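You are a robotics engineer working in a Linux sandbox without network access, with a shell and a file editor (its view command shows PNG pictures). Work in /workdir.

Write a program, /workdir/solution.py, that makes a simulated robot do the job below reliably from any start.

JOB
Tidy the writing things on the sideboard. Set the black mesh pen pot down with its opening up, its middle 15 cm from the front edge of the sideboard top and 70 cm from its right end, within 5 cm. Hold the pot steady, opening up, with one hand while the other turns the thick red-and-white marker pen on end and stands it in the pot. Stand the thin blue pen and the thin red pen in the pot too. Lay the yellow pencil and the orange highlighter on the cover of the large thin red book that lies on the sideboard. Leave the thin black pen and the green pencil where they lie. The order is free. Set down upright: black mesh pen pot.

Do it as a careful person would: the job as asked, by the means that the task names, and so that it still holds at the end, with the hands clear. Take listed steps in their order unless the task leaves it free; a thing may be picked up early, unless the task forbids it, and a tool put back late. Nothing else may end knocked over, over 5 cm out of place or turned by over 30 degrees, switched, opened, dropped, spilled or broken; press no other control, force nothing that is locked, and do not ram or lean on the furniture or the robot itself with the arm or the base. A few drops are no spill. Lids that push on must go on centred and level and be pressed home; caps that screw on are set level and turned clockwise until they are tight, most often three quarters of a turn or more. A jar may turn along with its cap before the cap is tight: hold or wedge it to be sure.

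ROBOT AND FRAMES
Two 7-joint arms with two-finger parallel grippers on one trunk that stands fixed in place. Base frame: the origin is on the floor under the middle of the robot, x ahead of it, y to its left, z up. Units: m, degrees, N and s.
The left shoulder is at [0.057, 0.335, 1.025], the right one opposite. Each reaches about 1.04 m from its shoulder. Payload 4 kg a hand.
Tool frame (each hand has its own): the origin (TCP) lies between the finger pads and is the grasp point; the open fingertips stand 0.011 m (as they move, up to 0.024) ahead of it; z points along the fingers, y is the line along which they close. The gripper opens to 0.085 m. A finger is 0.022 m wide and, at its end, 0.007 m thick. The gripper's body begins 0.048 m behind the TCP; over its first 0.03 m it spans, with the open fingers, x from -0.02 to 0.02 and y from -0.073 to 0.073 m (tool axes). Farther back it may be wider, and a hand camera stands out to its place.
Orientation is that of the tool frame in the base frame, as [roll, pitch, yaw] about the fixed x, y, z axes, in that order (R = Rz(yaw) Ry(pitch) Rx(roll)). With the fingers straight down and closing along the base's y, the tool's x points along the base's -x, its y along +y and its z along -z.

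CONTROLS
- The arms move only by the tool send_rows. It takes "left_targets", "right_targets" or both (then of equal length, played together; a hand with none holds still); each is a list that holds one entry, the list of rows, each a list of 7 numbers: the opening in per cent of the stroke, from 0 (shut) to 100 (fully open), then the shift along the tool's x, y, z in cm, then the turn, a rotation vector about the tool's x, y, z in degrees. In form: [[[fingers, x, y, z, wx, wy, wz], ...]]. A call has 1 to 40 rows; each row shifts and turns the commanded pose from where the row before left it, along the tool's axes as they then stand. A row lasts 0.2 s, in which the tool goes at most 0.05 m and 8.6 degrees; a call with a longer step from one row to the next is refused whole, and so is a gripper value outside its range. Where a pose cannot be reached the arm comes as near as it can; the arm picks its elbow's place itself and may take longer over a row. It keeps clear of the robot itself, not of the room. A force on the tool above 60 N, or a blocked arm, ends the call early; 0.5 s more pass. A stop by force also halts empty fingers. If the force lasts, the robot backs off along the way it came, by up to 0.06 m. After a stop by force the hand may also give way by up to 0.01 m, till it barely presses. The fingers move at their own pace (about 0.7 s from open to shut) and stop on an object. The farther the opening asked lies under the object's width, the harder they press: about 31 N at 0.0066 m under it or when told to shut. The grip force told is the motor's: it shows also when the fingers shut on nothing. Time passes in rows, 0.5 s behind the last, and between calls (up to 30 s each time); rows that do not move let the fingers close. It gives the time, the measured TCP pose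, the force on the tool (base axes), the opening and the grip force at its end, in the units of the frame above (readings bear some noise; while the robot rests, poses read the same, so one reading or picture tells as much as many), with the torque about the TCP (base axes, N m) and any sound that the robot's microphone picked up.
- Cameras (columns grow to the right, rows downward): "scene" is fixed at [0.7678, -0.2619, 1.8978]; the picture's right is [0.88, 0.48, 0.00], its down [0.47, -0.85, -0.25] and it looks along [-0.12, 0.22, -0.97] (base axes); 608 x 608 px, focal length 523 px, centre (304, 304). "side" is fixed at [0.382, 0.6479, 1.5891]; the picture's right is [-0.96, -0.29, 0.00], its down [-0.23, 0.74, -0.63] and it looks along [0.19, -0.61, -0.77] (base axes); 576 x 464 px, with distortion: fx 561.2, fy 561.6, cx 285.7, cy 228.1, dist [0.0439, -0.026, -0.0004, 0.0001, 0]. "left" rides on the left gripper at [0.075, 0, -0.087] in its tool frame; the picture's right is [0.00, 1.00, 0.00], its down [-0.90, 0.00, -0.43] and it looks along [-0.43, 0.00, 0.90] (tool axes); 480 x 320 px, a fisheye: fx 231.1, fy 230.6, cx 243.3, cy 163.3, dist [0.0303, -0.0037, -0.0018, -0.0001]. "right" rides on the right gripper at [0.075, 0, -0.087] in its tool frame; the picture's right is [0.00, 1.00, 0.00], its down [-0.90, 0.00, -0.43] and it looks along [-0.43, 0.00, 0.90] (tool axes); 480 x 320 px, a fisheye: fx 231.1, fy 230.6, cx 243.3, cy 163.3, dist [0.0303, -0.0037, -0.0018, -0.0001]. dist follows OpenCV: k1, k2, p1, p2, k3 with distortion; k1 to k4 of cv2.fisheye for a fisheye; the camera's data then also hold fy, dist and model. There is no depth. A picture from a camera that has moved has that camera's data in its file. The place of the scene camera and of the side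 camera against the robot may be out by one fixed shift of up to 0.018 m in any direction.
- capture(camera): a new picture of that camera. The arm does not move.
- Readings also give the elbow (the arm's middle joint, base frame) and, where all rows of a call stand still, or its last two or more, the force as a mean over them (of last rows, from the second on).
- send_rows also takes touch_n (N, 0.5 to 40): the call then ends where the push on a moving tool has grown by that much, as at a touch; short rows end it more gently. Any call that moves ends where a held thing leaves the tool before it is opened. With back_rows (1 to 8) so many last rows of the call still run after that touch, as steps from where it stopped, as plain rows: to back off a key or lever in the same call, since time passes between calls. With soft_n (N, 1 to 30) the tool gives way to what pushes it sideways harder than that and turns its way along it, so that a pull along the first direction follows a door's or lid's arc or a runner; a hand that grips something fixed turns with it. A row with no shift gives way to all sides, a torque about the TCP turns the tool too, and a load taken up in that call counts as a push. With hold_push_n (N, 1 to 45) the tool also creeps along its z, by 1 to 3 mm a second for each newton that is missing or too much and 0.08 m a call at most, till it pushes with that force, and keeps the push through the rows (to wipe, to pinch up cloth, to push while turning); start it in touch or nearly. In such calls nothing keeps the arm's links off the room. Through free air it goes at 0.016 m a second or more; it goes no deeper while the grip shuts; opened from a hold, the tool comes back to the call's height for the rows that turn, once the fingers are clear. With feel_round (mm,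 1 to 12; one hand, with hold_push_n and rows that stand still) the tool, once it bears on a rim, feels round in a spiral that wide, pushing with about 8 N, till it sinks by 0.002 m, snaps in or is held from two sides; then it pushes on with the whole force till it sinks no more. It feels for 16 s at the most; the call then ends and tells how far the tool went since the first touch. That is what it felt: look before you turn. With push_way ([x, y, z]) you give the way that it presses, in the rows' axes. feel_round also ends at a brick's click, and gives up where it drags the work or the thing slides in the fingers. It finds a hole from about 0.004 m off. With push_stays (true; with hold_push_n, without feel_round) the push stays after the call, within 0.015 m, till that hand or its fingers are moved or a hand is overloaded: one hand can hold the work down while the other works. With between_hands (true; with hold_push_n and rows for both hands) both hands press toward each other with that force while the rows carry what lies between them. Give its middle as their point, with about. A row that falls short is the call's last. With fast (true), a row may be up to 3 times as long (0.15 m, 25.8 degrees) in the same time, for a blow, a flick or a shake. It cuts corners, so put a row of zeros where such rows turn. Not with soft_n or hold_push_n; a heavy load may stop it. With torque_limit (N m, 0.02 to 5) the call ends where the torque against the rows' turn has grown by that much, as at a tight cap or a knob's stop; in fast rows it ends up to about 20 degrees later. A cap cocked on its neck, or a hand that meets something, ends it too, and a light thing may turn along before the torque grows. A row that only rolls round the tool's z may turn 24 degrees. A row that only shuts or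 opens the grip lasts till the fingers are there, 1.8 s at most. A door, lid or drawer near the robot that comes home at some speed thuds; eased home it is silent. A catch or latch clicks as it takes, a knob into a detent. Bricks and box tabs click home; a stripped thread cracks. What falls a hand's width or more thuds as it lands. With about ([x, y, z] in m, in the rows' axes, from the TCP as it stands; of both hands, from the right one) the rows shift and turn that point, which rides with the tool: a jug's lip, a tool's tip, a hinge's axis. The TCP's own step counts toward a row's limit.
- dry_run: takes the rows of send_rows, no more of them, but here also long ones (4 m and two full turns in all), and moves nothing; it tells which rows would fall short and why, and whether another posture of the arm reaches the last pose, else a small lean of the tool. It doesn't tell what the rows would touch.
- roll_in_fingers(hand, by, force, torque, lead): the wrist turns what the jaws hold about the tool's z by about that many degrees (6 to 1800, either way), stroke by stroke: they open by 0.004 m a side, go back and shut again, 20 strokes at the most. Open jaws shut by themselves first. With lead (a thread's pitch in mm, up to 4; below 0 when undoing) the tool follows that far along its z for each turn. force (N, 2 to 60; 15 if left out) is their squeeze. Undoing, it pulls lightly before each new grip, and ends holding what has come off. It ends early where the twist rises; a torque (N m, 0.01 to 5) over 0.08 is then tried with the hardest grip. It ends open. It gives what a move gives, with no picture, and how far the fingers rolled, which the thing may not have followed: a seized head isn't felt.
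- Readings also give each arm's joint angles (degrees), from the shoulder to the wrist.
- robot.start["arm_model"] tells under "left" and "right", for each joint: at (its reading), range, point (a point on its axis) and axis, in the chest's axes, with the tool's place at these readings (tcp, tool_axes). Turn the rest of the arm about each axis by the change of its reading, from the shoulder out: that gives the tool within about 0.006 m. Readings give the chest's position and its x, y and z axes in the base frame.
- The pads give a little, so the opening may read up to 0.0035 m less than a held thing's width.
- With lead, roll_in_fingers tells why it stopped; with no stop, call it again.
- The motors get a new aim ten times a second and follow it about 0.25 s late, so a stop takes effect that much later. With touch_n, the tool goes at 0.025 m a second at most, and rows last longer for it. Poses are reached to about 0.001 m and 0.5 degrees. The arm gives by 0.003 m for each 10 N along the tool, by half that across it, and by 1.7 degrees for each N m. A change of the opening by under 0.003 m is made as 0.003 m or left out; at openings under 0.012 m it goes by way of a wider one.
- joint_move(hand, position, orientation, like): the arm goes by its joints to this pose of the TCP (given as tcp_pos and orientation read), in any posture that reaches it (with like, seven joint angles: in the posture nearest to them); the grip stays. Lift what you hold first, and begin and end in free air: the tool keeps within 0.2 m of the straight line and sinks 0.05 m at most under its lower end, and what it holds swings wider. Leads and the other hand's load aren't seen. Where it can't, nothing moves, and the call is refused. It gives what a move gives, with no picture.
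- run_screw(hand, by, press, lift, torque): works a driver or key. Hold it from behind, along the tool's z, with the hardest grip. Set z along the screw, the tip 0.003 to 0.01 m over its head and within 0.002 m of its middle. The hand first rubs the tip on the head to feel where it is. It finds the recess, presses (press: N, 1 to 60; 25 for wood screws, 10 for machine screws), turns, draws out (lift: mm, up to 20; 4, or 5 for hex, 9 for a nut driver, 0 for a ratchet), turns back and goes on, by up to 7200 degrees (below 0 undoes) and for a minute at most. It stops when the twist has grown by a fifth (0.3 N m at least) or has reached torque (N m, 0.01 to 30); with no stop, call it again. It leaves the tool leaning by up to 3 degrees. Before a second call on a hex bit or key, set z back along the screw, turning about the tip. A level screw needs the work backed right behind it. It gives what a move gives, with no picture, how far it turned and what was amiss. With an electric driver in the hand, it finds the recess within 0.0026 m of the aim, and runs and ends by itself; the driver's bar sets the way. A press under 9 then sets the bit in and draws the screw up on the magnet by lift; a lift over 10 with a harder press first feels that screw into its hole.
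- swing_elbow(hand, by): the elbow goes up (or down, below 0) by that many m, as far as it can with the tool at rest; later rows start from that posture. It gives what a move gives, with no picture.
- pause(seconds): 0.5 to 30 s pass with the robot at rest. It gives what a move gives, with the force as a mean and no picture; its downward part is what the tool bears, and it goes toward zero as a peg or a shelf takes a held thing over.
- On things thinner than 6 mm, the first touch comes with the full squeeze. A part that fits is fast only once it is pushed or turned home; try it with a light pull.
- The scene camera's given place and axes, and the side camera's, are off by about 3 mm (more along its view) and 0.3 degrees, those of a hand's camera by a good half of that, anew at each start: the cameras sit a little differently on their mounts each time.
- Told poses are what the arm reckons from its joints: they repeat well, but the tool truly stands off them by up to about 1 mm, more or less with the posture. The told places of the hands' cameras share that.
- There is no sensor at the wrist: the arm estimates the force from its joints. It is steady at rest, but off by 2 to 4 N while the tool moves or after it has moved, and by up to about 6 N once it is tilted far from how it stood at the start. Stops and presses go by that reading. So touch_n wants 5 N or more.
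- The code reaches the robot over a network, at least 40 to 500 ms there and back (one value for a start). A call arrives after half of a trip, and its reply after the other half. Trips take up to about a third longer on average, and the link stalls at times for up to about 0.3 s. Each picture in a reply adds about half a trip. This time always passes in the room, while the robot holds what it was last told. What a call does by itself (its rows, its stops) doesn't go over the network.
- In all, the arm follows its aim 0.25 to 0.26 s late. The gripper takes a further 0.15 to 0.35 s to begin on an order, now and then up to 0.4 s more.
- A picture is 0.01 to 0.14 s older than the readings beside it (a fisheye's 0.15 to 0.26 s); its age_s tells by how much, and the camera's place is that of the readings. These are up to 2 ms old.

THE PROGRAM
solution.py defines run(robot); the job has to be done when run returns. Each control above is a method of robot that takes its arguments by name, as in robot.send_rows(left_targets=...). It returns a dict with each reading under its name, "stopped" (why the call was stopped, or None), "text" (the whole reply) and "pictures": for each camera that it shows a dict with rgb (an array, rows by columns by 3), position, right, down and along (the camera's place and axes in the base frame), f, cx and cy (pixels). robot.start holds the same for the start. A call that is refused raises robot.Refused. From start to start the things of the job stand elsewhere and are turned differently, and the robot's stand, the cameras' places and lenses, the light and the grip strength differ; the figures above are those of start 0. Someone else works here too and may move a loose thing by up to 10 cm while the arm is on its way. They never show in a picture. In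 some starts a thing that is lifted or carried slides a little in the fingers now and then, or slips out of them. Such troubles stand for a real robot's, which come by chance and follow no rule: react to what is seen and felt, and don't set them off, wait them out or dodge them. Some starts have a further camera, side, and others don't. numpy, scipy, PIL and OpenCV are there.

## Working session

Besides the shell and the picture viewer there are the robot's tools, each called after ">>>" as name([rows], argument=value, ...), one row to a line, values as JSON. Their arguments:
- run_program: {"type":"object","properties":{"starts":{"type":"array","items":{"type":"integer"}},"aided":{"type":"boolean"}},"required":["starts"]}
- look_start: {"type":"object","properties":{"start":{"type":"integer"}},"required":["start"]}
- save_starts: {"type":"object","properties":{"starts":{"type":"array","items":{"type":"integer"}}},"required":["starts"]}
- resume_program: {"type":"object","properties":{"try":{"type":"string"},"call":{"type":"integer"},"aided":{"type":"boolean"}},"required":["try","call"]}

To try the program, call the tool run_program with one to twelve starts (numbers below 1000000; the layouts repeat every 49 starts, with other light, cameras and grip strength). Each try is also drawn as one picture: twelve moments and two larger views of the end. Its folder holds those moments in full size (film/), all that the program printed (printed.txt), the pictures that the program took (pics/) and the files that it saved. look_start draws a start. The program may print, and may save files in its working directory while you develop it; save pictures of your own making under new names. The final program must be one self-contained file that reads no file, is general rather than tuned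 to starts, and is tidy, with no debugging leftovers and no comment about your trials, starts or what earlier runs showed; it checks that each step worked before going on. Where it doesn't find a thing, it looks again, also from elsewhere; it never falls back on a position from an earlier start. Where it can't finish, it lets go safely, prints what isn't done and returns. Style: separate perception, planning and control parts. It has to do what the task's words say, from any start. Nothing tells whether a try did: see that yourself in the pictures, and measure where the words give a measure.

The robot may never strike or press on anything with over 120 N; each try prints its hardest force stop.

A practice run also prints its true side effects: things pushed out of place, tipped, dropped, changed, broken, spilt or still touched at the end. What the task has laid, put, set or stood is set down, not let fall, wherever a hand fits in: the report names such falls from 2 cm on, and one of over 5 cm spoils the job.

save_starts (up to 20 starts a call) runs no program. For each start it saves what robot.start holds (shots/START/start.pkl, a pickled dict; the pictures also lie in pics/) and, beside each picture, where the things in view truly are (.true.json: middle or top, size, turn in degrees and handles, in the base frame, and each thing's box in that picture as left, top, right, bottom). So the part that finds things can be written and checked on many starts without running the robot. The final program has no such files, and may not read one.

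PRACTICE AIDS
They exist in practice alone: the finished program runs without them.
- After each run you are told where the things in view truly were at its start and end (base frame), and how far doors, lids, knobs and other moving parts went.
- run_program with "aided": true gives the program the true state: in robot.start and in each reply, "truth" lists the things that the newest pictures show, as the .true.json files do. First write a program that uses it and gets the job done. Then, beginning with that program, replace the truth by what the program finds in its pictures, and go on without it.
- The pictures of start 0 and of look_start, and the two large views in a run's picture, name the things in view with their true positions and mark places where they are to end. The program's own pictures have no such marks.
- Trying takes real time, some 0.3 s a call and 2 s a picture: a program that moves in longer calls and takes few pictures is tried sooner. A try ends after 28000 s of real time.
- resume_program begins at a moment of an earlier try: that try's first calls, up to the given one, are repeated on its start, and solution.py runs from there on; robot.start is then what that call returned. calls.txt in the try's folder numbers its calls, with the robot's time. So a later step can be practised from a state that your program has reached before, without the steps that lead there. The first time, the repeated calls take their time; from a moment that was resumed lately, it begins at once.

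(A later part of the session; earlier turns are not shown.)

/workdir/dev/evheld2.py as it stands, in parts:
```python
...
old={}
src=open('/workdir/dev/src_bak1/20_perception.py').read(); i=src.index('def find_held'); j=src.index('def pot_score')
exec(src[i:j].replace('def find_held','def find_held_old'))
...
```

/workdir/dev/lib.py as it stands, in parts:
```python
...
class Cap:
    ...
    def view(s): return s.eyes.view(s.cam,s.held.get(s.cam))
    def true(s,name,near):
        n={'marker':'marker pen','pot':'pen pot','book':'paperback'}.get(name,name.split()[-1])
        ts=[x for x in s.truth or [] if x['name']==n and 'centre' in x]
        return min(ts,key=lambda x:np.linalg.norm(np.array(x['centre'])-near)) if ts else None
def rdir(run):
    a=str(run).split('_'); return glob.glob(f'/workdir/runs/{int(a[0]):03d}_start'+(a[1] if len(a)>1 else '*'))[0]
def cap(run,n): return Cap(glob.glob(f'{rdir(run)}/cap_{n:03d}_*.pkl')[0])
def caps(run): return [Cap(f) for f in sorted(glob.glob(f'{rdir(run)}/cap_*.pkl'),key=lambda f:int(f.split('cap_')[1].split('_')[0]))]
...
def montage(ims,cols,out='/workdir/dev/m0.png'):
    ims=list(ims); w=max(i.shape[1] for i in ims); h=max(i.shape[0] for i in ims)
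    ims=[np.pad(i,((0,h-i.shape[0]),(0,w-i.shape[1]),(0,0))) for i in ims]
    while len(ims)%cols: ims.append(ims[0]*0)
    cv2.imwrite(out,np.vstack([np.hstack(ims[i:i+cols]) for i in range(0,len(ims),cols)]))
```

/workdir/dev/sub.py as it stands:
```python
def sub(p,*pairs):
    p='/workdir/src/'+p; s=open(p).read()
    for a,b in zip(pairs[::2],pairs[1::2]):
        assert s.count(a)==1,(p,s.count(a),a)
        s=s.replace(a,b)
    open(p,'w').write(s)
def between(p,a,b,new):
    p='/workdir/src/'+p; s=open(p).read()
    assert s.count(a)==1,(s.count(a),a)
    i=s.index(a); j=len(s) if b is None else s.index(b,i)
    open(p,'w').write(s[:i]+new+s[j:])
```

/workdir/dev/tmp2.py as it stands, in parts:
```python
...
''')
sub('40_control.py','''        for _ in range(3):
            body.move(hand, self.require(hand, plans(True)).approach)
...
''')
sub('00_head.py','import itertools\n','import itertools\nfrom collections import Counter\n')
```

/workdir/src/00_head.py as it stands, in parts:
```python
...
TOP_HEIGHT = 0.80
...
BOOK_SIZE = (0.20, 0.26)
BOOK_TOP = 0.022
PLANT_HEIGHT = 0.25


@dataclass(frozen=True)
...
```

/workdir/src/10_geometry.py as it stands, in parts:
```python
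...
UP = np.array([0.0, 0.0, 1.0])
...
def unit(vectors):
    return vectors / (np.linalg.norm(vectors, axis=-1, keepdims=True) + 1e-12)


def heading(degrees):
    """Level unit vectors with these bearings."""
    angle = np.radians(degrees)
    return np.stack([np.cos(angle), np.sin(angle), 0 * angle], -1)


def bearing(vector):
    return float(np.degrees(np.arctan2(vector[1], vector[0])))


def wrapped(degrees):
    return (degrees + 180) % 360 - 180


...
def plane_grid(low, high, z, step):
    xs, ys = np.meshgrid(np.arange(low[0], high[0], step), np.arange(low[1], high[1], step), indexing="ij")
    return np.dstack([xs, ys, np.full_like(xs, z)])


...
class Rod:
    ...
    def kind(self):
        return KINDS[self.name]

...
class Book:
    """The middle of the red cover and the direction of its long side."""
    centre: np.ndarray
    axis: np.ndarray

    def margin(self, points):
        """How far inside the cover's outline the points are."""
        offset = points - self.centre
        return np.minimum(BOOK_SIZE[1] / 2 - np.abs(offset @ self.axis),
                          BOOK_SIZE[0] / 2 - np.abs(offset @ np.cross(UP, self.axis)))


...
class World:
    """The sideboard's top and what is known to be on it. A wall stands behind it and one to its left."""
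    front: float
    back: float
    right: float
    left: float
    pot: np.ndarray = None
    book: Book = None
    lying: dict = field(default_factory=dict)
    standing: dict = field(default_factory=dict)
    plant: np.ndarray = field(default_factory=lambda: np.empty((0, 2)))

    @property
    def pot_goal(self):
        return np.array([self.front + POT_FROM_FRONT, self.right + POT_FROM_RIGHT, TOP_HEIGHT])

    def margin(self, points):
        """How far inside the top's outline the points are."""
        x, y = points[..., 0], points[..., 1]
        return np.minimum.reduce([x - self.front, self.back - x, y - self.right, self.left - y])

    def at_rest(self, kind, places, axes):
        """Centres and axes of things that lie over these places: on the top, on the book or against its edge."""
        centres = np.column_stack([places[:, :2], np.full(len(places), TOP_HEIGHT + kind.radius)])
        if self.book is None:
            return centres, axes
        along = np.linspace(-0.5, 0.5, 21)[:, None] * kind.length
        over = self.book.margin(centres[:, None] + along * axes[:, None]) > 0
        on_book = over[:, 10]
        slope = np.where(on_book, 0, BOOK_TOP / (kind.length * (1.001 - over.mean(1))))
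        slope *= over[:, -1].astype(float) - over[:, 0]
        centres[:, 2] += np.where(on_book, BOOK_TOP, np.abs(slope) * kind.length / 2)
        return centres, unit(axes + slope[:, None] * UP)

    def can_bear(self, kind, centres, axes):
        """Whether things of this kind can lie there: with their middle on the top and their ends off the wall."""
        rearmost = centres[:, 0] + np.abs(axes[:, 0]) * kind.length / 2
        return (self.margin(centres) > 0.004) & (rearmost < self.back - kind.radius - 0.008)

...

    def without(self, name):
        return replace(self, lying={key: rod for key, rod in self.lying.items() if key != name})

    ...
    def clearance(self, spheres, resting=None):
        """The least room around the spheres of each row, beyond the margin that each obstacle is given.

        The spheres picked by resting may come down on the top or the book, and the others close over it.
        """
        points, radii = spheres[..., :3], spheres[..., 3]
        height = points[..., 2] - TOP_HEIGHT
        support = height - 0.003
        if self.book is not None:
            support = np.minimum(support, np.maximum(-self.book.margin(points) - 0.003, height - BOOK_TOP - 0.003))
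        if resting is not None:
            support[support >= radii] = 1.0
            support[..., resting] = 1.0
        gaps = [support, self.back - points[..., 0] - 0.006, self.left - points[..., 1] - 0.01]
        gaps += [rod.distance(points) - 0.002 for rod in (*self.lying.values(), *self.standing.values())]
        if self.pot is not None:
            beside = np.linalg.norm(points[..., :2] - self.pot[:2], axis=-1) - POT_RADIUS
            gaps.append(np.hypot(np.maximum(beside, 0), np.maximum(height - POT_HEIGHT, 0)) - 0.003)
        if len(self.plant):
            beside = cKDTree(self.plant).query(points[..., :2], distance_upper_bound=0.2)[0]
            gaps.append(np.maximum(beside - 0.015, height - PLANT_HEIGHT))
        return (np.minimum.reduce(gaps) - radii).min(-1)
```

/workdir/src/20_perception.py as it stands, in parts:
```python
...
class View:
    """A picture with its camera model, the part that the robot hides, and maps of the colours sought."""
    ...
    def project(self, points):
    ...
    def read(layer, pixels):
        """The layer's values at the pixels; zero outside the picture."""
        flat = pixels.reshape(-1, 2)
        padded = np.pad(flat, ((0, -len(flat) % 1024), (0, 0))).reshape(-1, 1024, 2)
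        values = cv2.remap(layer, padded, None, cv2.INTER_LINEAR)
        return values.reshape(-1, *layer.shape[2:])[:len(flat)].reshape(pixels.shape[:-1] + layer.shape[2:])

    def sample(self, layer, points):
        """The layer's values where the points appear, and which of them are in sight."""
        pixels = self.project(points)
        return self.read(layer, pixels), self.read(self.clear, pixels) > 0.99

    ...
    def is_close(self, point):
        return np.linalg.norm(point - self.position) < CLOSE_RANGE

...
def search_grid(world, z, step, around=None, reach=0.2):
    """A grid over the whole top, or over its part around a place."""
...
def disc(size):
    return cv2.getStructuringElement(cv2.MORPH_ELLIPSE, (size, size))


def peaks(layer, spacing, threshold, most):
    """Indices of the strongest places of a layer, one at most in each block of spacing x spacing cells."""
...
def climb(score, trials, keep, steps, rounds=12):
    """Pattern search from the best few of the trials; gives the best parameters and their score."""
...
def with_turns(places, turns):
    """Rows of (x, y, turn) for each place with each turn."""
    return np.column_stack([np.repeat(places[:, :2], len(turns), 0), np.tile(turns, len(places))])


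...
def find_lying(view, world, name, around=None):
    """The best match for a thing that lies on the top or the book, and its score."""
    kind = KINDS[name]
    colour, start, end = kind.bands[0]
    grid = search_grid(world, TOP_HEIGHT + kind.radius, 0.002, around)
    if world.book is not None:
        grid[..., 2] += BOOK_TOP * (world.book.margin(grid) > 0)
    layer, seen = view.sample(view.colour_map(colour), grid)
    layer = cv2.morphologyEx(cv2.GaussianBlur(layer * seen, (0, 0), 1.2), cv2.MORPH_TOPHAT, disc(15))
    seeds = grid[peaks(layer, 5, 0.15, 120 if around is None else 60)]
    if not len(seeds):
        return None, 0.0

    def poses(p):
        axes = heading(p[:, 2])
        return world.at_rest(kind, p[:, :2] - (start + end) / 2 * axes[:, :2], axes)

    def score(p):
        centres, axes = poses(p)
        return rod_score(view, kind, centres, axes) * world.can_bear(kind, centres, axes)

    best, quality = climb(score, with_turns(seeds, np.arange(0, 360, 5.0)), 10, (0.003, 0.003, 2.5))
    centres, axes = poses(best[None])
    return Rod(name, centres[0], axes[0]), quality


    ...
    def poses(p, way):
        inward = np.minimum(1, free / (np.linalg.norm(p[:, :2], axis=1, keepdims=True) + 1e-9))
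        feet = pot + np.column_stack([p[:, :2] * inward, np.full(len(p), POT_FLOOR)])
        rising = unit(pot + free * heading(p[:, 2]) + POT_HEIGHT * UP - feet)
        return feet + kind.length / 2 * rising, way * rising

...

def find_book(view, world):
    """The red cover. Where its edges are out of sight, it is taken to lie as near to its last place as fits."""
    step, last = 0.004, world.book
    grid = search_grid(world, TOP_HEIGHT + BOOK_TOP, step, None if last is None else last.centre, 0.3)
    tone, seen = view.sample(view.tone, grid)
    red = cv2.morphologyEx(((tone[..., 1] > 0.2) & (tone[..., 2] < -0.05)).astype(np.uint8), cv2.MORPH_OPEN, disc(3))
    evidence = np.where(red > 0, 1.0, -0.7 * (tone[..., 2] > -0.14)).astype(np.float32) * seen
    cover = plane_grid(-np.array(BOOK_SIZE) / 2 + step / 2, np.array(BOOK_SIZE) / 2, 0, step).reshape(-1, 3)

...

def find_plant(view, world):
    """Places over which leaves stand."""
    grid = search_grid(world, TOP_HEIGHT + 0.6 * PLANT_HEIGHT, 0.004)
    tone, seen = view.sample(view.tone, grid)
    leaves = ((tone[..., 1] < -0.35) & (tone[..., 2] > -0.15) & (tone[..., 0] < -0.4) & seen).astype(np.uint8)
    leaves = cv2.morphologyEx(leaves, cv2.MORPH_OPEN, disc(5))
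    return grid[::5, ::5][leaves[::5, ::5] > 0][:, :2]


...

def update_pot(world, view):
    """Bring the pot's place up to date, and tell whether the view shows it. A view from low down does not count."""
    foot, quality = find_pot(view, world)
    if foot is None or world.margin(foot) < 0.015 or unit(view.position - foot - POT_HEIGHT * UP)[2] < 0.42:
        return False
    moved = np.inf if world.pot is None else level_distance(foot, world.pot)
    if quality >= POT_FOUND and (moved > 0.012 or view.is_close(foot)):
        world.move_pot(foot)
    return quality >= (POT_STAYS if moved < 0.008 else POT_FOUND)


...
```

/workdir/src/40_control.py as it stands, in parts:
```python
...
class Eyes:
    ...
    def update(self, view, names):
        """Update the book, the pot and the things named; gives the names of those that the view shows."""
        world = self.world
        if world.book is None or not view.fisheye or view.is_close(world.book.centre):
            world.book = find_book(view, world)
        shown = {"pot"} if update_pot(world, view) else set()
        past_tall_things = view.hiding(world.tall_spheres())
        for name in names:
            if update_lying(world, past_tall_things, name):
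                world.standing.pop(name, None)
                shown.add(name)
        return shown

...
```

```bash
cd /workdir && cat dev/log.sh; bash dev/log.sh 17_213 40 75 | cut -c1-220
```

```text
#!/bin/bash
# log.sh run from to : compact log
f=$(ls -d /workdir/runs/$(printf %03d ${1%%_*})_start${1#*_})/log.txt
grep -v "find_pot q-\?0.[012]\|q0.00\|find_lying \(black\|green\)" $f | awk -F'[][ ]+' -v a=${2:-0} -v b=${3:-9999} '$2>=a && $2<=b' | sed -e 's/^\[ *\([0-9]*\) *[0-9.]*\]/\1/' -e 's/stopped in row \([0-9]*\) ([a-z]* hand): the force on the tool changed.*/TOUCH\1/' -e 's/  */ /g' -e 's/find_lying \([a-z ]*\) \(q[0-9.]* seen[0-9.]*\) [a-z ]*/L \1 \2 /' | cut -c1-170
40 r 23 [ 0.34 -0.349 1.1 ] w 0.0337 F [0.9, -1.4, -1.0] q [ -5 -4 -1 101 0 83 4] 
41 r 1 [ 0.34 -0.349 1.1 ] w 0.0403 F [1.2, -1.3, -1.2] q [ -5 -4 -1 101 0 83 4] 
42 capture scene
42 find_pot q0.59 [0.724 0.239 0.8 ] err[4 1 0] Tyaw-90 Ttilt0
42 L marker q0.87 seen1.0 [0.614 0.005 0.808] b168 d0 err[ 3 0 -1] Tyaw168 Ttilt0
42 L blue pen q0.80 seen1.0 [0.572 0.41 0.805] b-1 d0 err[2 2 0] Tyaw0 Ttilt0
42 L red pen q0.71 seen1.0 [0.602 0.34 0.805] b-1 d0 err[2 2 0] Tyaw0 Ttilt0
42 L yellow pencil q0.71 seen1.0 [ 0.486 -0.082 0.804] b-91 d0 err[ 2 -5 0] Tyaw-91 Ttilt0
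42 L highlighter q0.91 seen1.0 [0.716 0.11 0.808] b9 d0 err[2 0 0] Tyaw9 Ttilt90
42 > lay_on_book highlighter 4.2 
43 > pick right highlighter 
44 r 23 [0.67 0.101 0.901] w 0.0337 F [1.6, -2.3, -1.4] q [ 37 52 -9 58 28 50 -47] 
45 capture right
45 find_pot q0.98 [0.72 0.239 0.8 ] err[0 1 0] Tyaw-90 Ttilt0
45 L marker q0.37 seen0.3 [ 0.554 -0.176 0.808] b103 d0 err[ -57 -181 -1] Tyaw168 Ttilt0
45 L red pen q0.62 seen0.9 [0.599 0.34 0.805] b-1 d0 err[-1 2 0] Tyaw0 Ttilt0
45 L highlighter q0.95 seen1.0 [0.712 0.111 0.808] b9 d0 err[-2 1 0] Tyaw9 Ttilt90
47 r 3 [0.666 0.104 0.902] w 0.0337 F [1.8, -2.0, -1.1] q [ 38 52 -9 59 28 50 -47] 
48 r 3 9 [0.688 0.108 0.856] w 0.0337 F [0.6, -1.5, -0.7] q [ 37 57 -8 56 28 46 -46] 
49 capture right
49 find_pot q0.62 [0.72 0.238 0.8 ] err[0 0 0] Tyaw-90 Ttilt0
49 L marker q0.24 seen0.3 [0.653 0.113 0.808] b114 d0 err[ 42 108 -1] Tyaw168 Ttilt0
49 L red pen q0.56 seen0.5 [0.599 0.339 0.805] b-0 d0 err[-1 1 0] Tyaw0 Ttilt0
49 L highlighter q0.93 seen1.0 [0.712 0.111 0.808] b8 d0 err[-2 1 0] Tyaw9 Ttilt90
49 > grasp right cost 0.4 open 0.033 held [-0. -0. 0.019] [0.891 0. 0.454] roll 0
50 r 2 9 [0.698 0.109 0.836] w 0.0337 F [0.4, -2.4, -0.9] q [ 36 60 -8 54 28 46 -46] 
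51 r 7 5 [0.705 0.11 0.826] w 0.0337 F [0.7, -2.5, 0.2] q [ 36 62 -8 52 28 46 -46] TOUCH7
51 feel short -0.5
52 r 1 [0.704 0.11 0.826] w 0.0337 F [2.0, -2.2, 1.3] q [ 36 61 -8 53 28 45 -46] 
53 r 1 [0.704 0.11 0.827] w 0.0159 F [1.1, -2.5, 1.8] q [ 36 61 -8 53 28 45 -46] 
54 r 5 [0.682 0.107 0.864] w 0.0159 F [1.7, -1.4, -1.2] q [ 38 56 -7 57 28 47 -47] 
54 > lay right 
56 r 16 [ 0.672 -0.193 0.867] w 0.0 F [1.7, -1.8, -2.3] q [ 5 39 -14 95 29 23 -29] stopped in row 14 (right hand): the held thing left the tool; the commanded pose is now
56 < SETBACK lay stopped in row 14 (right hand): the held thing left the tool; the commanded pose is now the measured one
56 < SETBACK lay_on_book stopped in row 14 (right hand): the held thing left the tool; the commanded pose is now the measured one
56 > put_down right 
57 r 19 [ 0.34 -0.35 1.099] w 0.0 F [-0.5, 0.1, -0.3] q [-23 -4 -17 100 -2 83 7] 
58 r 1 [ 0.34 -0.35 1.1 ] w 0.04 F [-0.3, 0.5, -0.8] q [-23 -4 -17 100 -1 84 6] 
59 capture scene
59 find_pot q0.59 [0.724 0.239 0.8 ] err[4 1 0] Tyaw-90 Ttilt0
59 L marker q0.87 seen1.0 [0.614 0.004 0.808] b167 d0 err[ 3 -1 -1] Tyaw168 Ttilt0
59 L blue pen q0.79 seen1.0 [0.572 0.41 0.805] b-1 d0 err[2 2 0] Tyaw0 Ttilt0
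59 L red pen q0.71 seen1.0 [0.602 0.34 0.805] b-1 d0 err[2 2 0] Tyaw0 Ttilt0
59 L yellow pencil q0.71 seen1.0 [ 0.486 -0.082 0.804] b89 d0 err[ 2 -5 0] Tyaw-91 Ttilt0
59 L highlighter q0.87 seen1.0 [ 0.684 -0.146 0.808] b11 d0 err[1 0 0] Tyaw11 Ttilt54
59 > lay_on_book highlighter 4.2 
60 > pick right highlighter 
61 r 18 [ 0.692 -0.118 0.909] w 0.0266 F [0.9, -1.8, -1.7] q [ 18 54 -22 52 36 75 -28] 
62 capture right
62 L marker q0.90 seen1.0 [0.612 0.006 0.808] b168 d0 err[ 1 1 -1] Tyaw168 Ttilt0
62 L highlighter q0.91 seen1.0 [ 0.683 -0.143 0.808] b11 d0 err[0 3 0] Tyaw11 Ttilt54
64 r 5 [ 0.71 -0.128 0.911] w 0.0266 F [0.5, -1.5, -2.0] q [ 14 64 -26 28 28 93 -15] 
65 r 3 9 [ 0.712 -0.133 0.86 ] w 0.0266 F [1.2, 0.5, -0.9] q [ 12 65 -26 36 28 84 -17] 
66 capture right
66 L marker q0.76 seen0.9 [0.613 0.003 0.808] b167 d0 err[ 2 -2 -1] Tyaw168 Ttilt0
66 L highlighter q0.89 seen1.0 [ 0.685 -0.144 0.808] b11 d0 err[2 2 0] Tyaw11 Ttilt54
66 > grasp right cost 2.2 open 0.027 held [-0.03 0. 0.017] [ 1. 0. -0.] roll 5
67 r 2 9 [ 0.712 -0.135 0.837] w 0.0266 F [0.9, 0.4, -0.8] q [ 12 66 -26 38 28 80 -17] 
68 r 7 5 [ 0.712 -0.135 0.834] w 0.0266 F [0.7, -0.6, 0.6] q [ 12 66 -25 39 28 80 -17] TOUCH4
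69 r 6 5 [ 0.712 -0.135 0.834] w 0.0266 F [0.7, -0.6, 0.6] q [ 12 66 -25 38 28 80 -18] TOUCH3
69 feel short 9.0
69 < SETBACK grasp the fingers met something over the highlighter
70 r 1 [ 0.712 -0.135 0.834] w 0.0266 F [0.5, -0.9, 0.1] q [ 12 66 -25 38 28 80 -18] 
71 r 4 [ 0.711 -0.128 0.91 ] w 0.0266 F [0.6, -0.3, -2.4] q [ 14 64 -24 28 27 92 -15] 
71 < SETBACK pick the fingers met something over the highlighter
71 < SETBACK lay_on_book the fingers met something over the highlighter
72 r 18 [ 0.34 -0.351 1.099] w 0.0266 F [0.6, -1.6, -0.9] q [-30 -4 -23 100 -2 84 7] 
73 r joint_move [ 0.34 -0.35 1.1 ] w 0.0266 F [1.1, -1.9, -1.4] q [ -8 -4 -4 100 0 84 5] 
74 r 1 [ 0.34 -0.35 1.1 ] w 0.04 F [1.1, -2.2, -1.4] q [ -8 -4 -4 100 0 84 5] 
75 capture scene
75 find_pot q0.59 [0.724 0.239 0.8 ] err[4 1 0] Tyaw-90 Ttilt0
75 L marker q0.86 seen1.0 [0.614 0.005 0.808] b168 d0 err[ 3 0 -1] Tyaw168 Ttilt0
75 L blue pen q0.80 seen1.0 [0.572 0.41 0.805] b-2 d0 err[2 2 0] Tyaw0 Ttilt0
75 L red pen q0.70 seen1.0 [0.604 0.34 0.805] b-1 d0 err[4 2 0] Tyaw0 Ttilt0
75 L yellow pencil q0.70 seen1.0 [ 0.486 -0.082 0.804] b89 d0 err[ 2 -5 0] Tyaw-91 Ttilt0
75 L highlighter q0.88 seen1.0 [ 0.684 -0.146 0.808] b11 d0 err[1 0 0] Tyaw11 Ttilt54
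75 > stand_marker marker 4.2 
```

```bash
cd /workdir && export OMP_NUM_THREADS=1 && cat > dev/underbook0.py <<'E'
exec(open('/workdir/dev/lib.py').read())
ims=[]
for r in ('17_210','17_213','17_215','17_218','16_202','16_205'):
    cs=[cap(r,int(f.split('cap_')[1].split('_')[0])) for f in sorted(glob.glob(rdir(r)+'/cap_*.pkl'))[:5]]
    w=cs[-1].world; b=w.book
    for c in (cs[1],cs[3]):
        c.eyes.world=w; v=c.view()
        g=plane_grid(b.centre[:2]-0.16,b.centre[:2]+0.16,0.812,0.001)[::-1,::-1]
        im=v.read(v.rgb[...,::-1].copy(),v.project(g))
        tone,seen=v.sample(v.tone,g)
        ring=(b.margin(g)<-0.006)&(b.margin(g)>-0.03)&seen
        m=ring&(tone[...,1]<-0.1)&(tone[...,0]>-0.2)
        print(r,c.cam,b.centre,round(bearing(b.axis)),np.median(tone[m],0),tone[m].std(0),m.sum(), 'wood sd',tone[(b.margin(g)<-0.035)&seen].std(0))
        ims.append(im)
montage(ims,4)
E
python dev/underbook0.py
```

```text
17_210 right [ 0.631 -0.297  0.822] 94 [ 0.192 -0.151 -0.14 ] [0.146 0.023 0.026] 3174 wood sd [0.066 0.016 0.012]
17_210 scene [ 0.631 -0.297  0.822] 94 [ 0.237 -0.141 -0.139] [0.204 0.023 0.03 ] 3256 wood sd [0.081 0.02  0.016]
17_213 right [ 0.682 -0.299  0.822] 94 [ 0.11  -0.127 -0.132] [0.112 0.013 0.018] 2513 wood sd [0.067 0.013 0.015]
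17_213 scene [ 0.682 -0.299  0.822] 94 [ 0.162 -0.137 -0.144] [0.14  0.014 0.024] 3348 wood sd [0.071 0.017 0.016]
17_215 right [ 0.631 -0.302  0.822] 94 [ 0.104 -0.13  -0.137] [0.119 0.017 0.021] 2369 wood sd [0.088 0.017 0.013]
17_215 scene [ 0.631 -0.302  0.822] 94 [ 0.13  -0.153 -0.129] [0.199 0.019 0.02 ] 3538 wood sd [0.086 0.015 0.011]
17_218 right [ 0.73  -0.401  0.822] 94 [ 0.222 -0.121 -0.15 ] [0.144 0.017 0.026] 2247 wood sd [0.064 0.013 0.013]
17_218 right [ 0.73  -0.401  0.822] 94 [ 0.211 -0.127 -0.143] [0.162 0.015 0.025] 2859 wood sd [0.068 0.016 0.011]
16_202 right [ 0.678 -0.351  0.822] 94 [ 0.204 -0.138 -0.148] [0.152 0.019 0.026] 3048 wood sd [0.059 0.015 0.007]
16_202 scene [ 0.678 -0.351  0.822] 94 [ 0.238 -0.147 -0.131] [0.222 0.023 0.029] 3748 wood sd [0.08  0.02  0.016]
16_205 right [ 0.733 -0.35   0.822] 94 [ 0.169 -0.133 -0.147] [0.137 0.015 0.021] 2613 wood sd [0.068 0.017 0.009]
16_205 right [ 0.733 -0.35   0.822] 94 [ 0.135 -0.14  -0.122] [0.149 0.021 0.022] 2993 wood sd [0.08  0.017 0.015]
```

View /workdir/dev/m0.png

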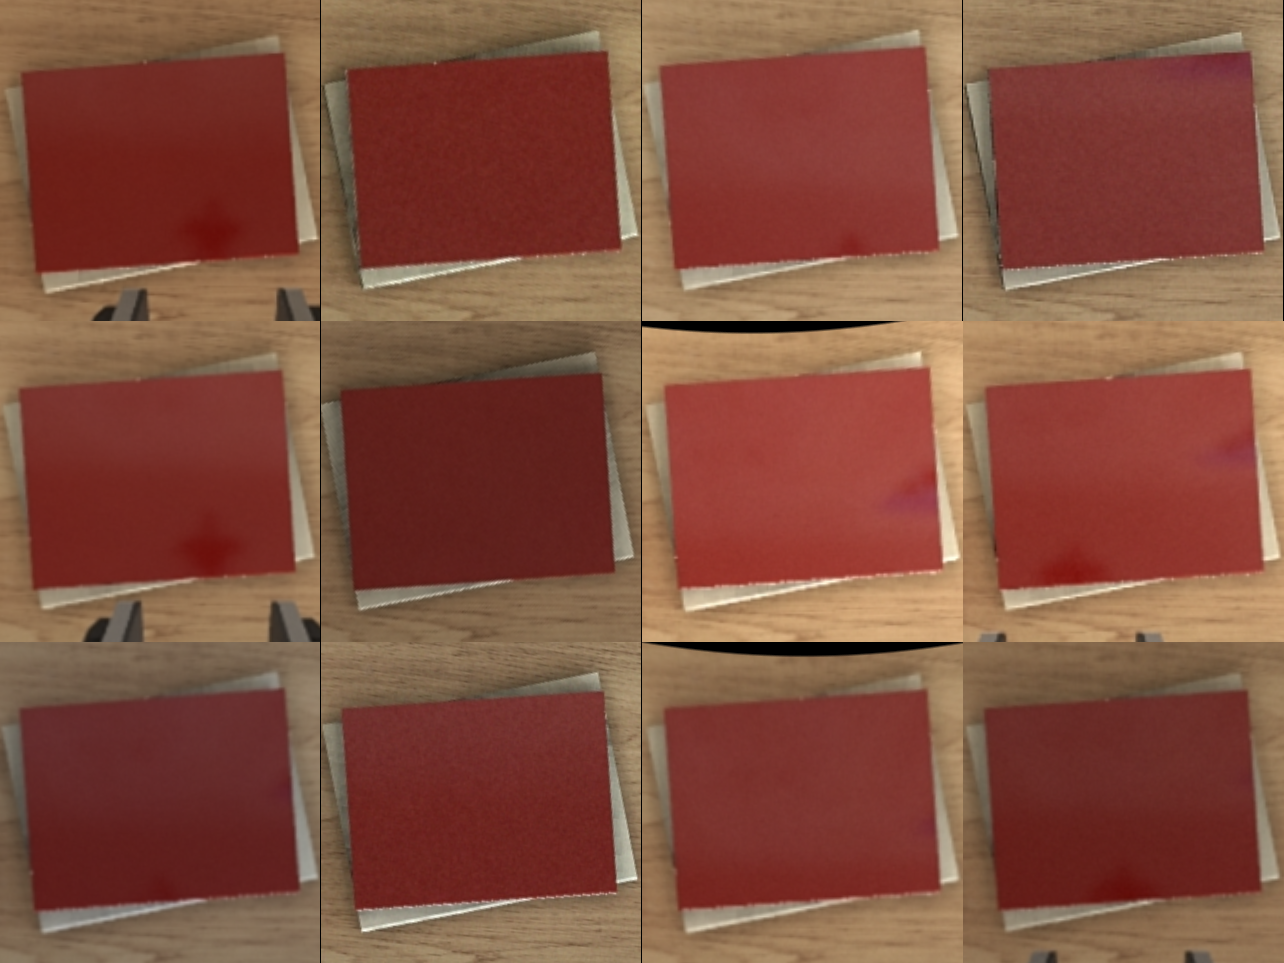

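```bash
cd /workdir && export OMP_NUM_THREADS=1 && cp -r src dev/src_before_push && cat dev/sub.py && cat > /tmp/e1.py <<'E'
exec(open('/workdir/dev/sub.py').read())
sub('00_head.py','''BOOK_TOP = 0.022
''','''BOOK_TOP = 0.022
LOWER_BOOK_SIZE = (0.21, 0.28)
LOWER_BOOK_TOP = 0.012
''')
sub('10_geometry.py','''    """The middle of the red cover and the direction of its long side."""
    centre: np.ndarray
    axis: np.ndarray
''','''    """The middle of a book's cover, the direction of its long side, and its width and length."""
    centre: np.ndarray
    axis: np.ndarray
    size: tuple = BOOK_SIZE
''','''        return np.minimum(BOOK_SIZE[1] / 2 - np.abs(offset @ self.axis),
                          BOOK_SIZE[0] / 2 - np.abs(offset @ np.cross(UP, self.axis)))
''','''        return np.minimum(self.size[1] / 2 - np.abs(offset @ self.axis),
                          self.size[0] / 2 - np.abs(offset @ np.cross(UP, self.axis)))
''','''    """The sideboard's top and what is known to be on it. A wall stands behind it and one to its left."""
''','''    """The sideboard's top and what is known to be on it.

    A wall stands behind it and one to its left. The red book lies on another, the lower book.
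    """
''','''    plant: np.ndarray = field(default_factory=lambda: np.empty((0, 2)))

''','''    plant: np.ndarray = field(default_factory=lambda: np.empty((0, 2)))
    lower_book: Book = None

    @property
    def books(self):
        return [book for book in (self.lower_book, self.book) if book is not None]

''','''        return (self.margin(centres) > 0.004) & (rearmost''','''        return (self.margin(centres) > -0.004) & (rearmost''',
'''        if self.book is not None:
            support = np.minimum(support, np.maximum(-self.book.margin(points) - 0.003, height - BOOK_TOP - 0.003))
''','''        for book in self.books:
            support = np.minimum(support, np.maximum(-book.margin(points), points[..., 2] - book.centre[2]) - 0.003)
''','''may come down on the top or the book, and the others close over it.''','''may come down on the top or a book, and the others close over it.''',
'''    def without(self, name):
''','''    def is_hemmed_in(self, rod):
        """Whether there is too little room for a finger on either side of a lying thing's middle."""
        beside = (rod.kind.radius + 0.012) * np.outer((1, -1), unit(np.cross(UP, rod.axis)))
        fingers = rod.centre + beside + (0.016 - rod.kind.radius) * UP
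        return self.without(rod.name).clearance(np.column_stack([fingers, (0.012, 0.012)])) < 0

    def without(self, name):
''')
between('10_geometry.py','    def at_rest(self','    def can_bear(self','''    def ground(self, points):
        """The height of the top, or of the book that lies there, under the points."""
        heights = np.full(points.shape[:-1], TOP_HEIGHT)
        for book in self.books:
            heights[book.margin(points) > 0] = book.centre[2]
        return heights

    def at_rest(self, kind, places, axes):
        """Centres and axes of things that lie over these places, borne at one point on each side of their middle."""
        along = np.linspace(-0.5, 0.5, 16) * kind.length
        centres = np.column_stack([places[:, :2], np.zeros(len(places))])
        ground = self.ground(centres[:, None] + along[:, None] * axes[:, None])
        behind, ahead = np.repeat(range(8), 8), np.tile(range(8, 16), 8)
        slopes = (ground[:, ahead] - ground[:, behind]) / (along[ahead] - along[behind])
        heights = ground[:, behind] - slopes * along[behind]
        centres[:, 2] = heights.max(1) + kind.radius
        return centres, unit(axes + np.take_along_axis(slopes, heights.argmax(1)[:, None], 1) * UP)

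''')
sub('20_perception.py','''    grid = search_grid(world, TOP_HEIGHT + kind.radius, 0.002, around)
    if world.book is not None:
        grid[..., 2] += BOOK_TOP * (world.book.margin(grid) > 0)
''','''    grid = search_grid(world, TOP_HEIGHT, 0.002, around)
    grid[..., 2] = world.ground(grid) + kind.radius
''','lies on the top or the book, and its score','lies on the top or a book, and its score')
between('20_perception.py','def find_book(','def find_plant(','''def cover_match(grid, evidence, size, poses):
    """The mean of the evidence, given on a grid, inside a cover of this size at each row of (x, y, turn)."""
    step = grid[1, 0, 0] - grid[0, 0, 0]
    cover = plane_grid(-np.array(size) / 2 + step / 2, np.array(size) / 2, 0, step).reshape(-1, 3)
    cover -= cover.mean(0)
    axes = heading(poses[:, 2])[:, None, :2]
    points = poses[:, None, :2] + cover[:, 1:2] * axes + cover[:, :1] * axes[..., ::-1] * (1, -1)
    return View.read(evidence, ((points - grid[0, 0, :2]) / step)[..., ::-1].astype(np.float32)).mean(1)


def refit_book(match, last, trials):
    """The place of a book that matches best. What is out of sight is taken to lie as near to its last place as fits."""
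    known = np.array([*last.centre[:2], bearing(last.axis)])

    def score(p):
        shift, twist = np.linalg.norm(p[:, :2] - known[:2], axis=1), np.abs(wrapped(2 * (p[:, 2] - known[2]))) / 2
        return match(p) - 0.4 * shift - 0.0008 * twist

    best, _ = climb(score, np.vstack([known, trials]), 3, (0.008, 0.008, 4.0), 16)
    if match(best[None])[0] < max(0.15, match(known[None])[0] + 0.015):
        return last
    return replace(last, centre=np.array([*best[:2], last.centre[2]]), axis=heading(best[2]))


def find_book(view, world):
    """The red cover, or None."""
    last = world.book
    grid = search_grid(world, TOP_HEIGHT + BOOK_TOP, 0.004, None if last is None else last.centre, 0.3)
    tone, seen = view.sample(view.tone, grid)
    red = cv2.morphologyEx(((tone[..., 1] > 0.2) & (tone[..., 2] < -0.05)).astype(np.uint8), cv2.MORPH_OPEN, disc(3))
    evidence = np.where(red > 0, 1.0, -0.7 * (tone[..., 2] > -0.14)).astype(np.float32) * seen
    match = partial(cover_match, grid, evidence, BOOK_SIZE)
    trials = with_turns(grid[peaks(cv2.blur(evidence, (45, 45)), 6, 0.1, 8)], np.arange(0, 180, 15.0))
    if last is not None:
        return refit_book(match, last, trials)
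    if not len(trials):
        return None
    best, quality = climb(match, trials, 3, (0.008, 0.008, 4.0), 16)
    return Book(np.array([*best[:2], TOP_HEIGHT + BOOK_TOP]), heading(best[2])) if quality > 0.6 else None


def find_lower_book(view, world):
    """The pale book whose corners stick out from under the red one."""
    book = world.book
    last = world.lower_book or Book(book.centre + (LOWER_BOOK_TOP - BOOK_TOP) * UP, book.axis, LOWER_BOOK_SIZE)
    grid = search_grid(world, last.centre[2], 0.004, book.centre, 0.3)
    tone, seen = view.sample(view.tone, grid)
    pale = np.clip(-tone[..., 1] / 0.07 - 1, -1, 1) * (tone[..., 1] < 0.07)
    evidence = (8 * pale * seen * (book.margin(grid) < 0)).astype(np.float32)
    trials = with_turns(book.centre[None], np.arange(0, 180, 10.0))
    return refit_book(partial(cover_match, grid, evidence, LOWER_BOOK_SIZE), last, trials)


''')
sub('20_perception.py','''def update_pot(world, view):''','''def update_books(world, view):
    """Bring the books' places up to date."""
    world.book = find_book(view, world)
    if world.book is not None:
        world.lower_book = find_lower_book(view, world)


def update_pot(world, view):''')
sub('40_control.py','''            world.book = find_book(view, world)
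        shown =''','''            update_books(world, view)
        shown =''','''Update the book, the pot and the things named''','''Update the books, the pot and the things named''')
E
python /tmp/e1.py && cat > dev/evlower.py <<'E'
exec(open('/workdir/dev/lib.py').read())
for r in sys.argv[1:]:
    lower=None; out=[]; t=0
    for c in caps(r):
        w=c.world
        if w.book is None: continue
        v=c.view()
        if v.fisheye and not v.is_close(w.book.centre): continue
        w.lower_book=lower; t0=time.process_time(); lower=find_lower_book(v,w); t+=time.process_time()-t0
        tr=c.true('book',w.book.centre)
        if tr: T=np.array(tr['centre'])
        out.append((c.cam[0],*np.round(1000*(lower.centre-T)[:2]).astype(int),round(bearing(lower.axis)%180-101)) if 'T' in dir() else None)
    o=[x for i,x in enumerate(out) if i==0 or x!=out[i-1]]
    print(r,f'{t/len(out):.2f}s',' '.join('%s(%d,%d,%d)'%x for x in o if x)); del T
E
python dev/evlower.py 17_210 17_211 17_213 17_215 17_218 16_202 16_205 16_207
```

```text
def sub(p,*pairs):
    p='/workdir/src/'+p; s=open(p).read()
    for a,b in zip(pairs[::2],pairs[1::2]):
        assert s.count(a)==1,(p,s.count(a),a)
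        s=s.replace(a,b)
    open(p,'w').write(s)
def between(p,a,b,new):
    p='/workdir/src/'+p; s=open(p).read()
    assert s.count(a)==1,(s.count(a),a)
    i=s.index(a); j=len(s) if b is None else s.index(b,i)
    open(p,'w').write(s[:i]+new+s[j:])
17_210 0.25s s(2,0,1) s(1,2,1) r(1,11,1) s(1,2,1) r(1,2,1) r(-3,3,0) s(1,2,1) r(-3,1,0)
17_211 0.23s s(9,-5,1) s(4,4,1) r(-100,-125,-29) r(-114,-122,-31) s(4,4,1) r(5,2,1) s(4,4,1) r(1,-1,0)
17_213 0.24s s(-7,1,1) s(0,0,0) r(1,4,0) s(1,-1,0) r(1,-1,0) s(1,-1,0) r(2,3,0) s(1,-1,0) r(2,2,0) r(1,3,0) s(1,-1,0) r(0,2,0) s(1,0,0) r(1,2,0) s(1,0,0) r(2,2,0) s(1,0,0) r(2,3,0) s(1,0,0) r(2,1,0) s(1,0,0) r(2,2,0) s(1,0,0) r(3,2,0) s(1,0,0) r(2,2,0)
17_215 0.22s s(0,0,1) r(1,4,1) r(-32,-26,-50) r(0,-2,-1) s(1,1,1) r(1,1,1) s(1,1,1) r(4,5,1) s(1,1,1) r(-1,-1,0)
17_218 0.22s s(13,-11,1) s(2,3,1) r(-71,-51,-50) r(-101,-48,-50) s(2,3,1) r(2,3,1) r(-70,-70,-41) s(2,3,0) r(0,-2,0)
16_202 0.24s s(1,0,1) s(-3,-1,1) r(0,1,1) s(-3,-1,1) r(0,0,1) r(-2,0,1) s(-2,0,1) r(-2,0,1)
16_205 0.26s s(4,-9,2) s(2,-3,1) r(4,7,1) r(-37,-28,-50) s(2,-3,1) r(2,3,1) s(2,-4,1) r(2,-1,0)
16_207 0.22s s(0,3,1) s(-7,0,1) r(-1,4,1) s(-7,-1,1) r(1,0,0) r(-1,-5,0) s(-7,0,1) r(-3,-1,0)
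```

```bash
cd /workdir && export OMP_NUM_THREADS=1 && cat > /tmp/e2.py <<'E'
exec(open('/workdir/dev/sub.py').read())
sub('10_geometry.py','''    A wall stands behind it and one to its left. The red book lies on another, the lower book.
''','''    A wall stands behind it and one to its left. The red book lies on the middle of a lower one, askew.
''','''    lower_book: Book = None

    @property
    def books(self):
        return [book for book in (self.lower_book, self.book) if book is not None]
''','''    lower_book_turn: float = 0.0

    @property
    def books(self):
        """The lower book and the red one, once that is found."""
        if self.book is None:
            return []
        axis = heading(bearing(self.book.axis) + self.lower_book_turn)
        return [Book(self.book.centre + (LOWER_BOOK_TOP - BOOK_TOP) * UP, axis, LOWER_BOOK_SIZE), self.book]
''')
between('20_perception.py','def refit_book(','def find_plant(','''def find_book(view, world):
    """The red cover. Where its edges are out of sight, it is taken to lie as near to its last place as fits."""
    last = world.book
    grid = search_grid(world, TOP_HEIGHT + BOOK_TOP, 0.004, None if last is None else last.centre, 0.3)
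    tone, seen = view.sample(view.tone, grid)
    red = cv2.morphologyEx(((tone[..., 1] > 0.2) & (tone[..., 2] < -0.05)).astype(np.uint8), cv2.MORPH_OPEN, disc(3))
    evidence = np.where(red > 0, 1.0, -0.7 * (tone[..., 2] > -0.14)).astype(np.float32) * seen
    match = partial(cover_match, grid, evidence, BOOK_SIZE)
    trials = with_turns(grid[peaks(cv2.blur(evidence, (45, 45)), 6, 0.1, 8)], np.arange(0, 180, 15.0))
    if last is None:
        if not len(trials):
            return None
        best, quality = climb(match, trials, 3, (0.008, 0.008, 4.0), 16)
        return Book(np.array([*best[:2], TOP_HEIGHT + BOOK_TOP]), heading(best[2])) if quality > 0.6 else None
    known = np.array([*last.centre[:2], bearing(last.axis)])

    def score(p):
        shift, twist = np.linalg.norm(p[:, :2] - known[:2], axis=1), np.abs(wrapped(2 * (p[:, 2] - known[2]))) / 2
        return match(p) - 0.4 * shift - 0.0008 * twist

    best, _ = climb(score, np.vstack([known, trials]), 3, (0.008, 0.008, 4.0), 16)
    if match(best[None])[0] < max(0.15, match(known[None])[0] + 0.015):
        return last
    return Book(np.array([*best[:2], TOP_HEIGHT + BOOK_TOP]), heading(best[2]))


def find_lower_book_turn(view, world):
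    """How far the pale book, whose corners stick out from under the red one, is turned against that."""
    grid = search_grid(world, TOP_HEIGHT + LOWER_BOOK_TOP, 0.004, world.book.centre)
    tone, seen = view.sample(view.tone, grid)
    paler_than_wood = np.clip(-tone[..., 1] / 0.07 - 1, -1, 1) * (tone[..., 1] < 0.07) * seen
    turns = np.arange(-90, 90, 1.0)
    trials = with_turns(world.book.centre[None], bearing(world.book.axis) + turns)
    return float(turns[cover_match(grid, paler_than_wood, LOWER_BOOK_SIZE, trials).argmax()])


''')
sub('20_perception.py','''def update_books(world, view):
    """Bring the books' places up to date."""
    world.book = find_book(view, world)
    if world.book is not None:
        world.lower_book = find_lower_book(view, world)


''','','''    cover -= cover.mean(0)
''','')
sub('40_control.py','''            update_books(world, view)
        shown =''','''            world.book = find_book(view, world)
        if world.book is not None and not view.fisheye:
            world.lower_book_turn = find_lower_book_turn(view, world)
        shown =''')
E
python /tmp/e2.py && cat > dev/evlower.py <<'E'
exec(open('/workdir/dev/lib.py').read())
from collections import Counter as C
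tot=C(); t=0;n=0
for d in sorted(glob.glob('/workdir/runs/01[4-9]_start*')):
    o=[]
    for f in sorted(glob.glob(d+'/cap_*_scene.pkl'))[1:]:
        c=Cap(f); w=c.world
        if w.book is None: continue
        v=c.view(); t0=time.process_time(); a=find_lower_book_turn(v,w); t+=time.process_time()-t0;n+=1
        o.append(round((a+bearing(w.book.axis))%180))
    tot.update(o)
    if any(abs(x-101)>1 for x in o): print(d,o)
print(tot,t/n)
E
python dev/evlower.py
```

```text
/workdir/runs/014_start182 [103, 102, 103, 102, 102, 102]
/workdir/runs/014_start186 [103, 102, 102, 102, 102, 102]
/workdir/runs/015_start174 [102, 102, 102, 102, 104, 102, 102]
Counter({102: 154, 101: 118, 100: 7, 103: 3, 104: 1}) 0.03144328419081272
```

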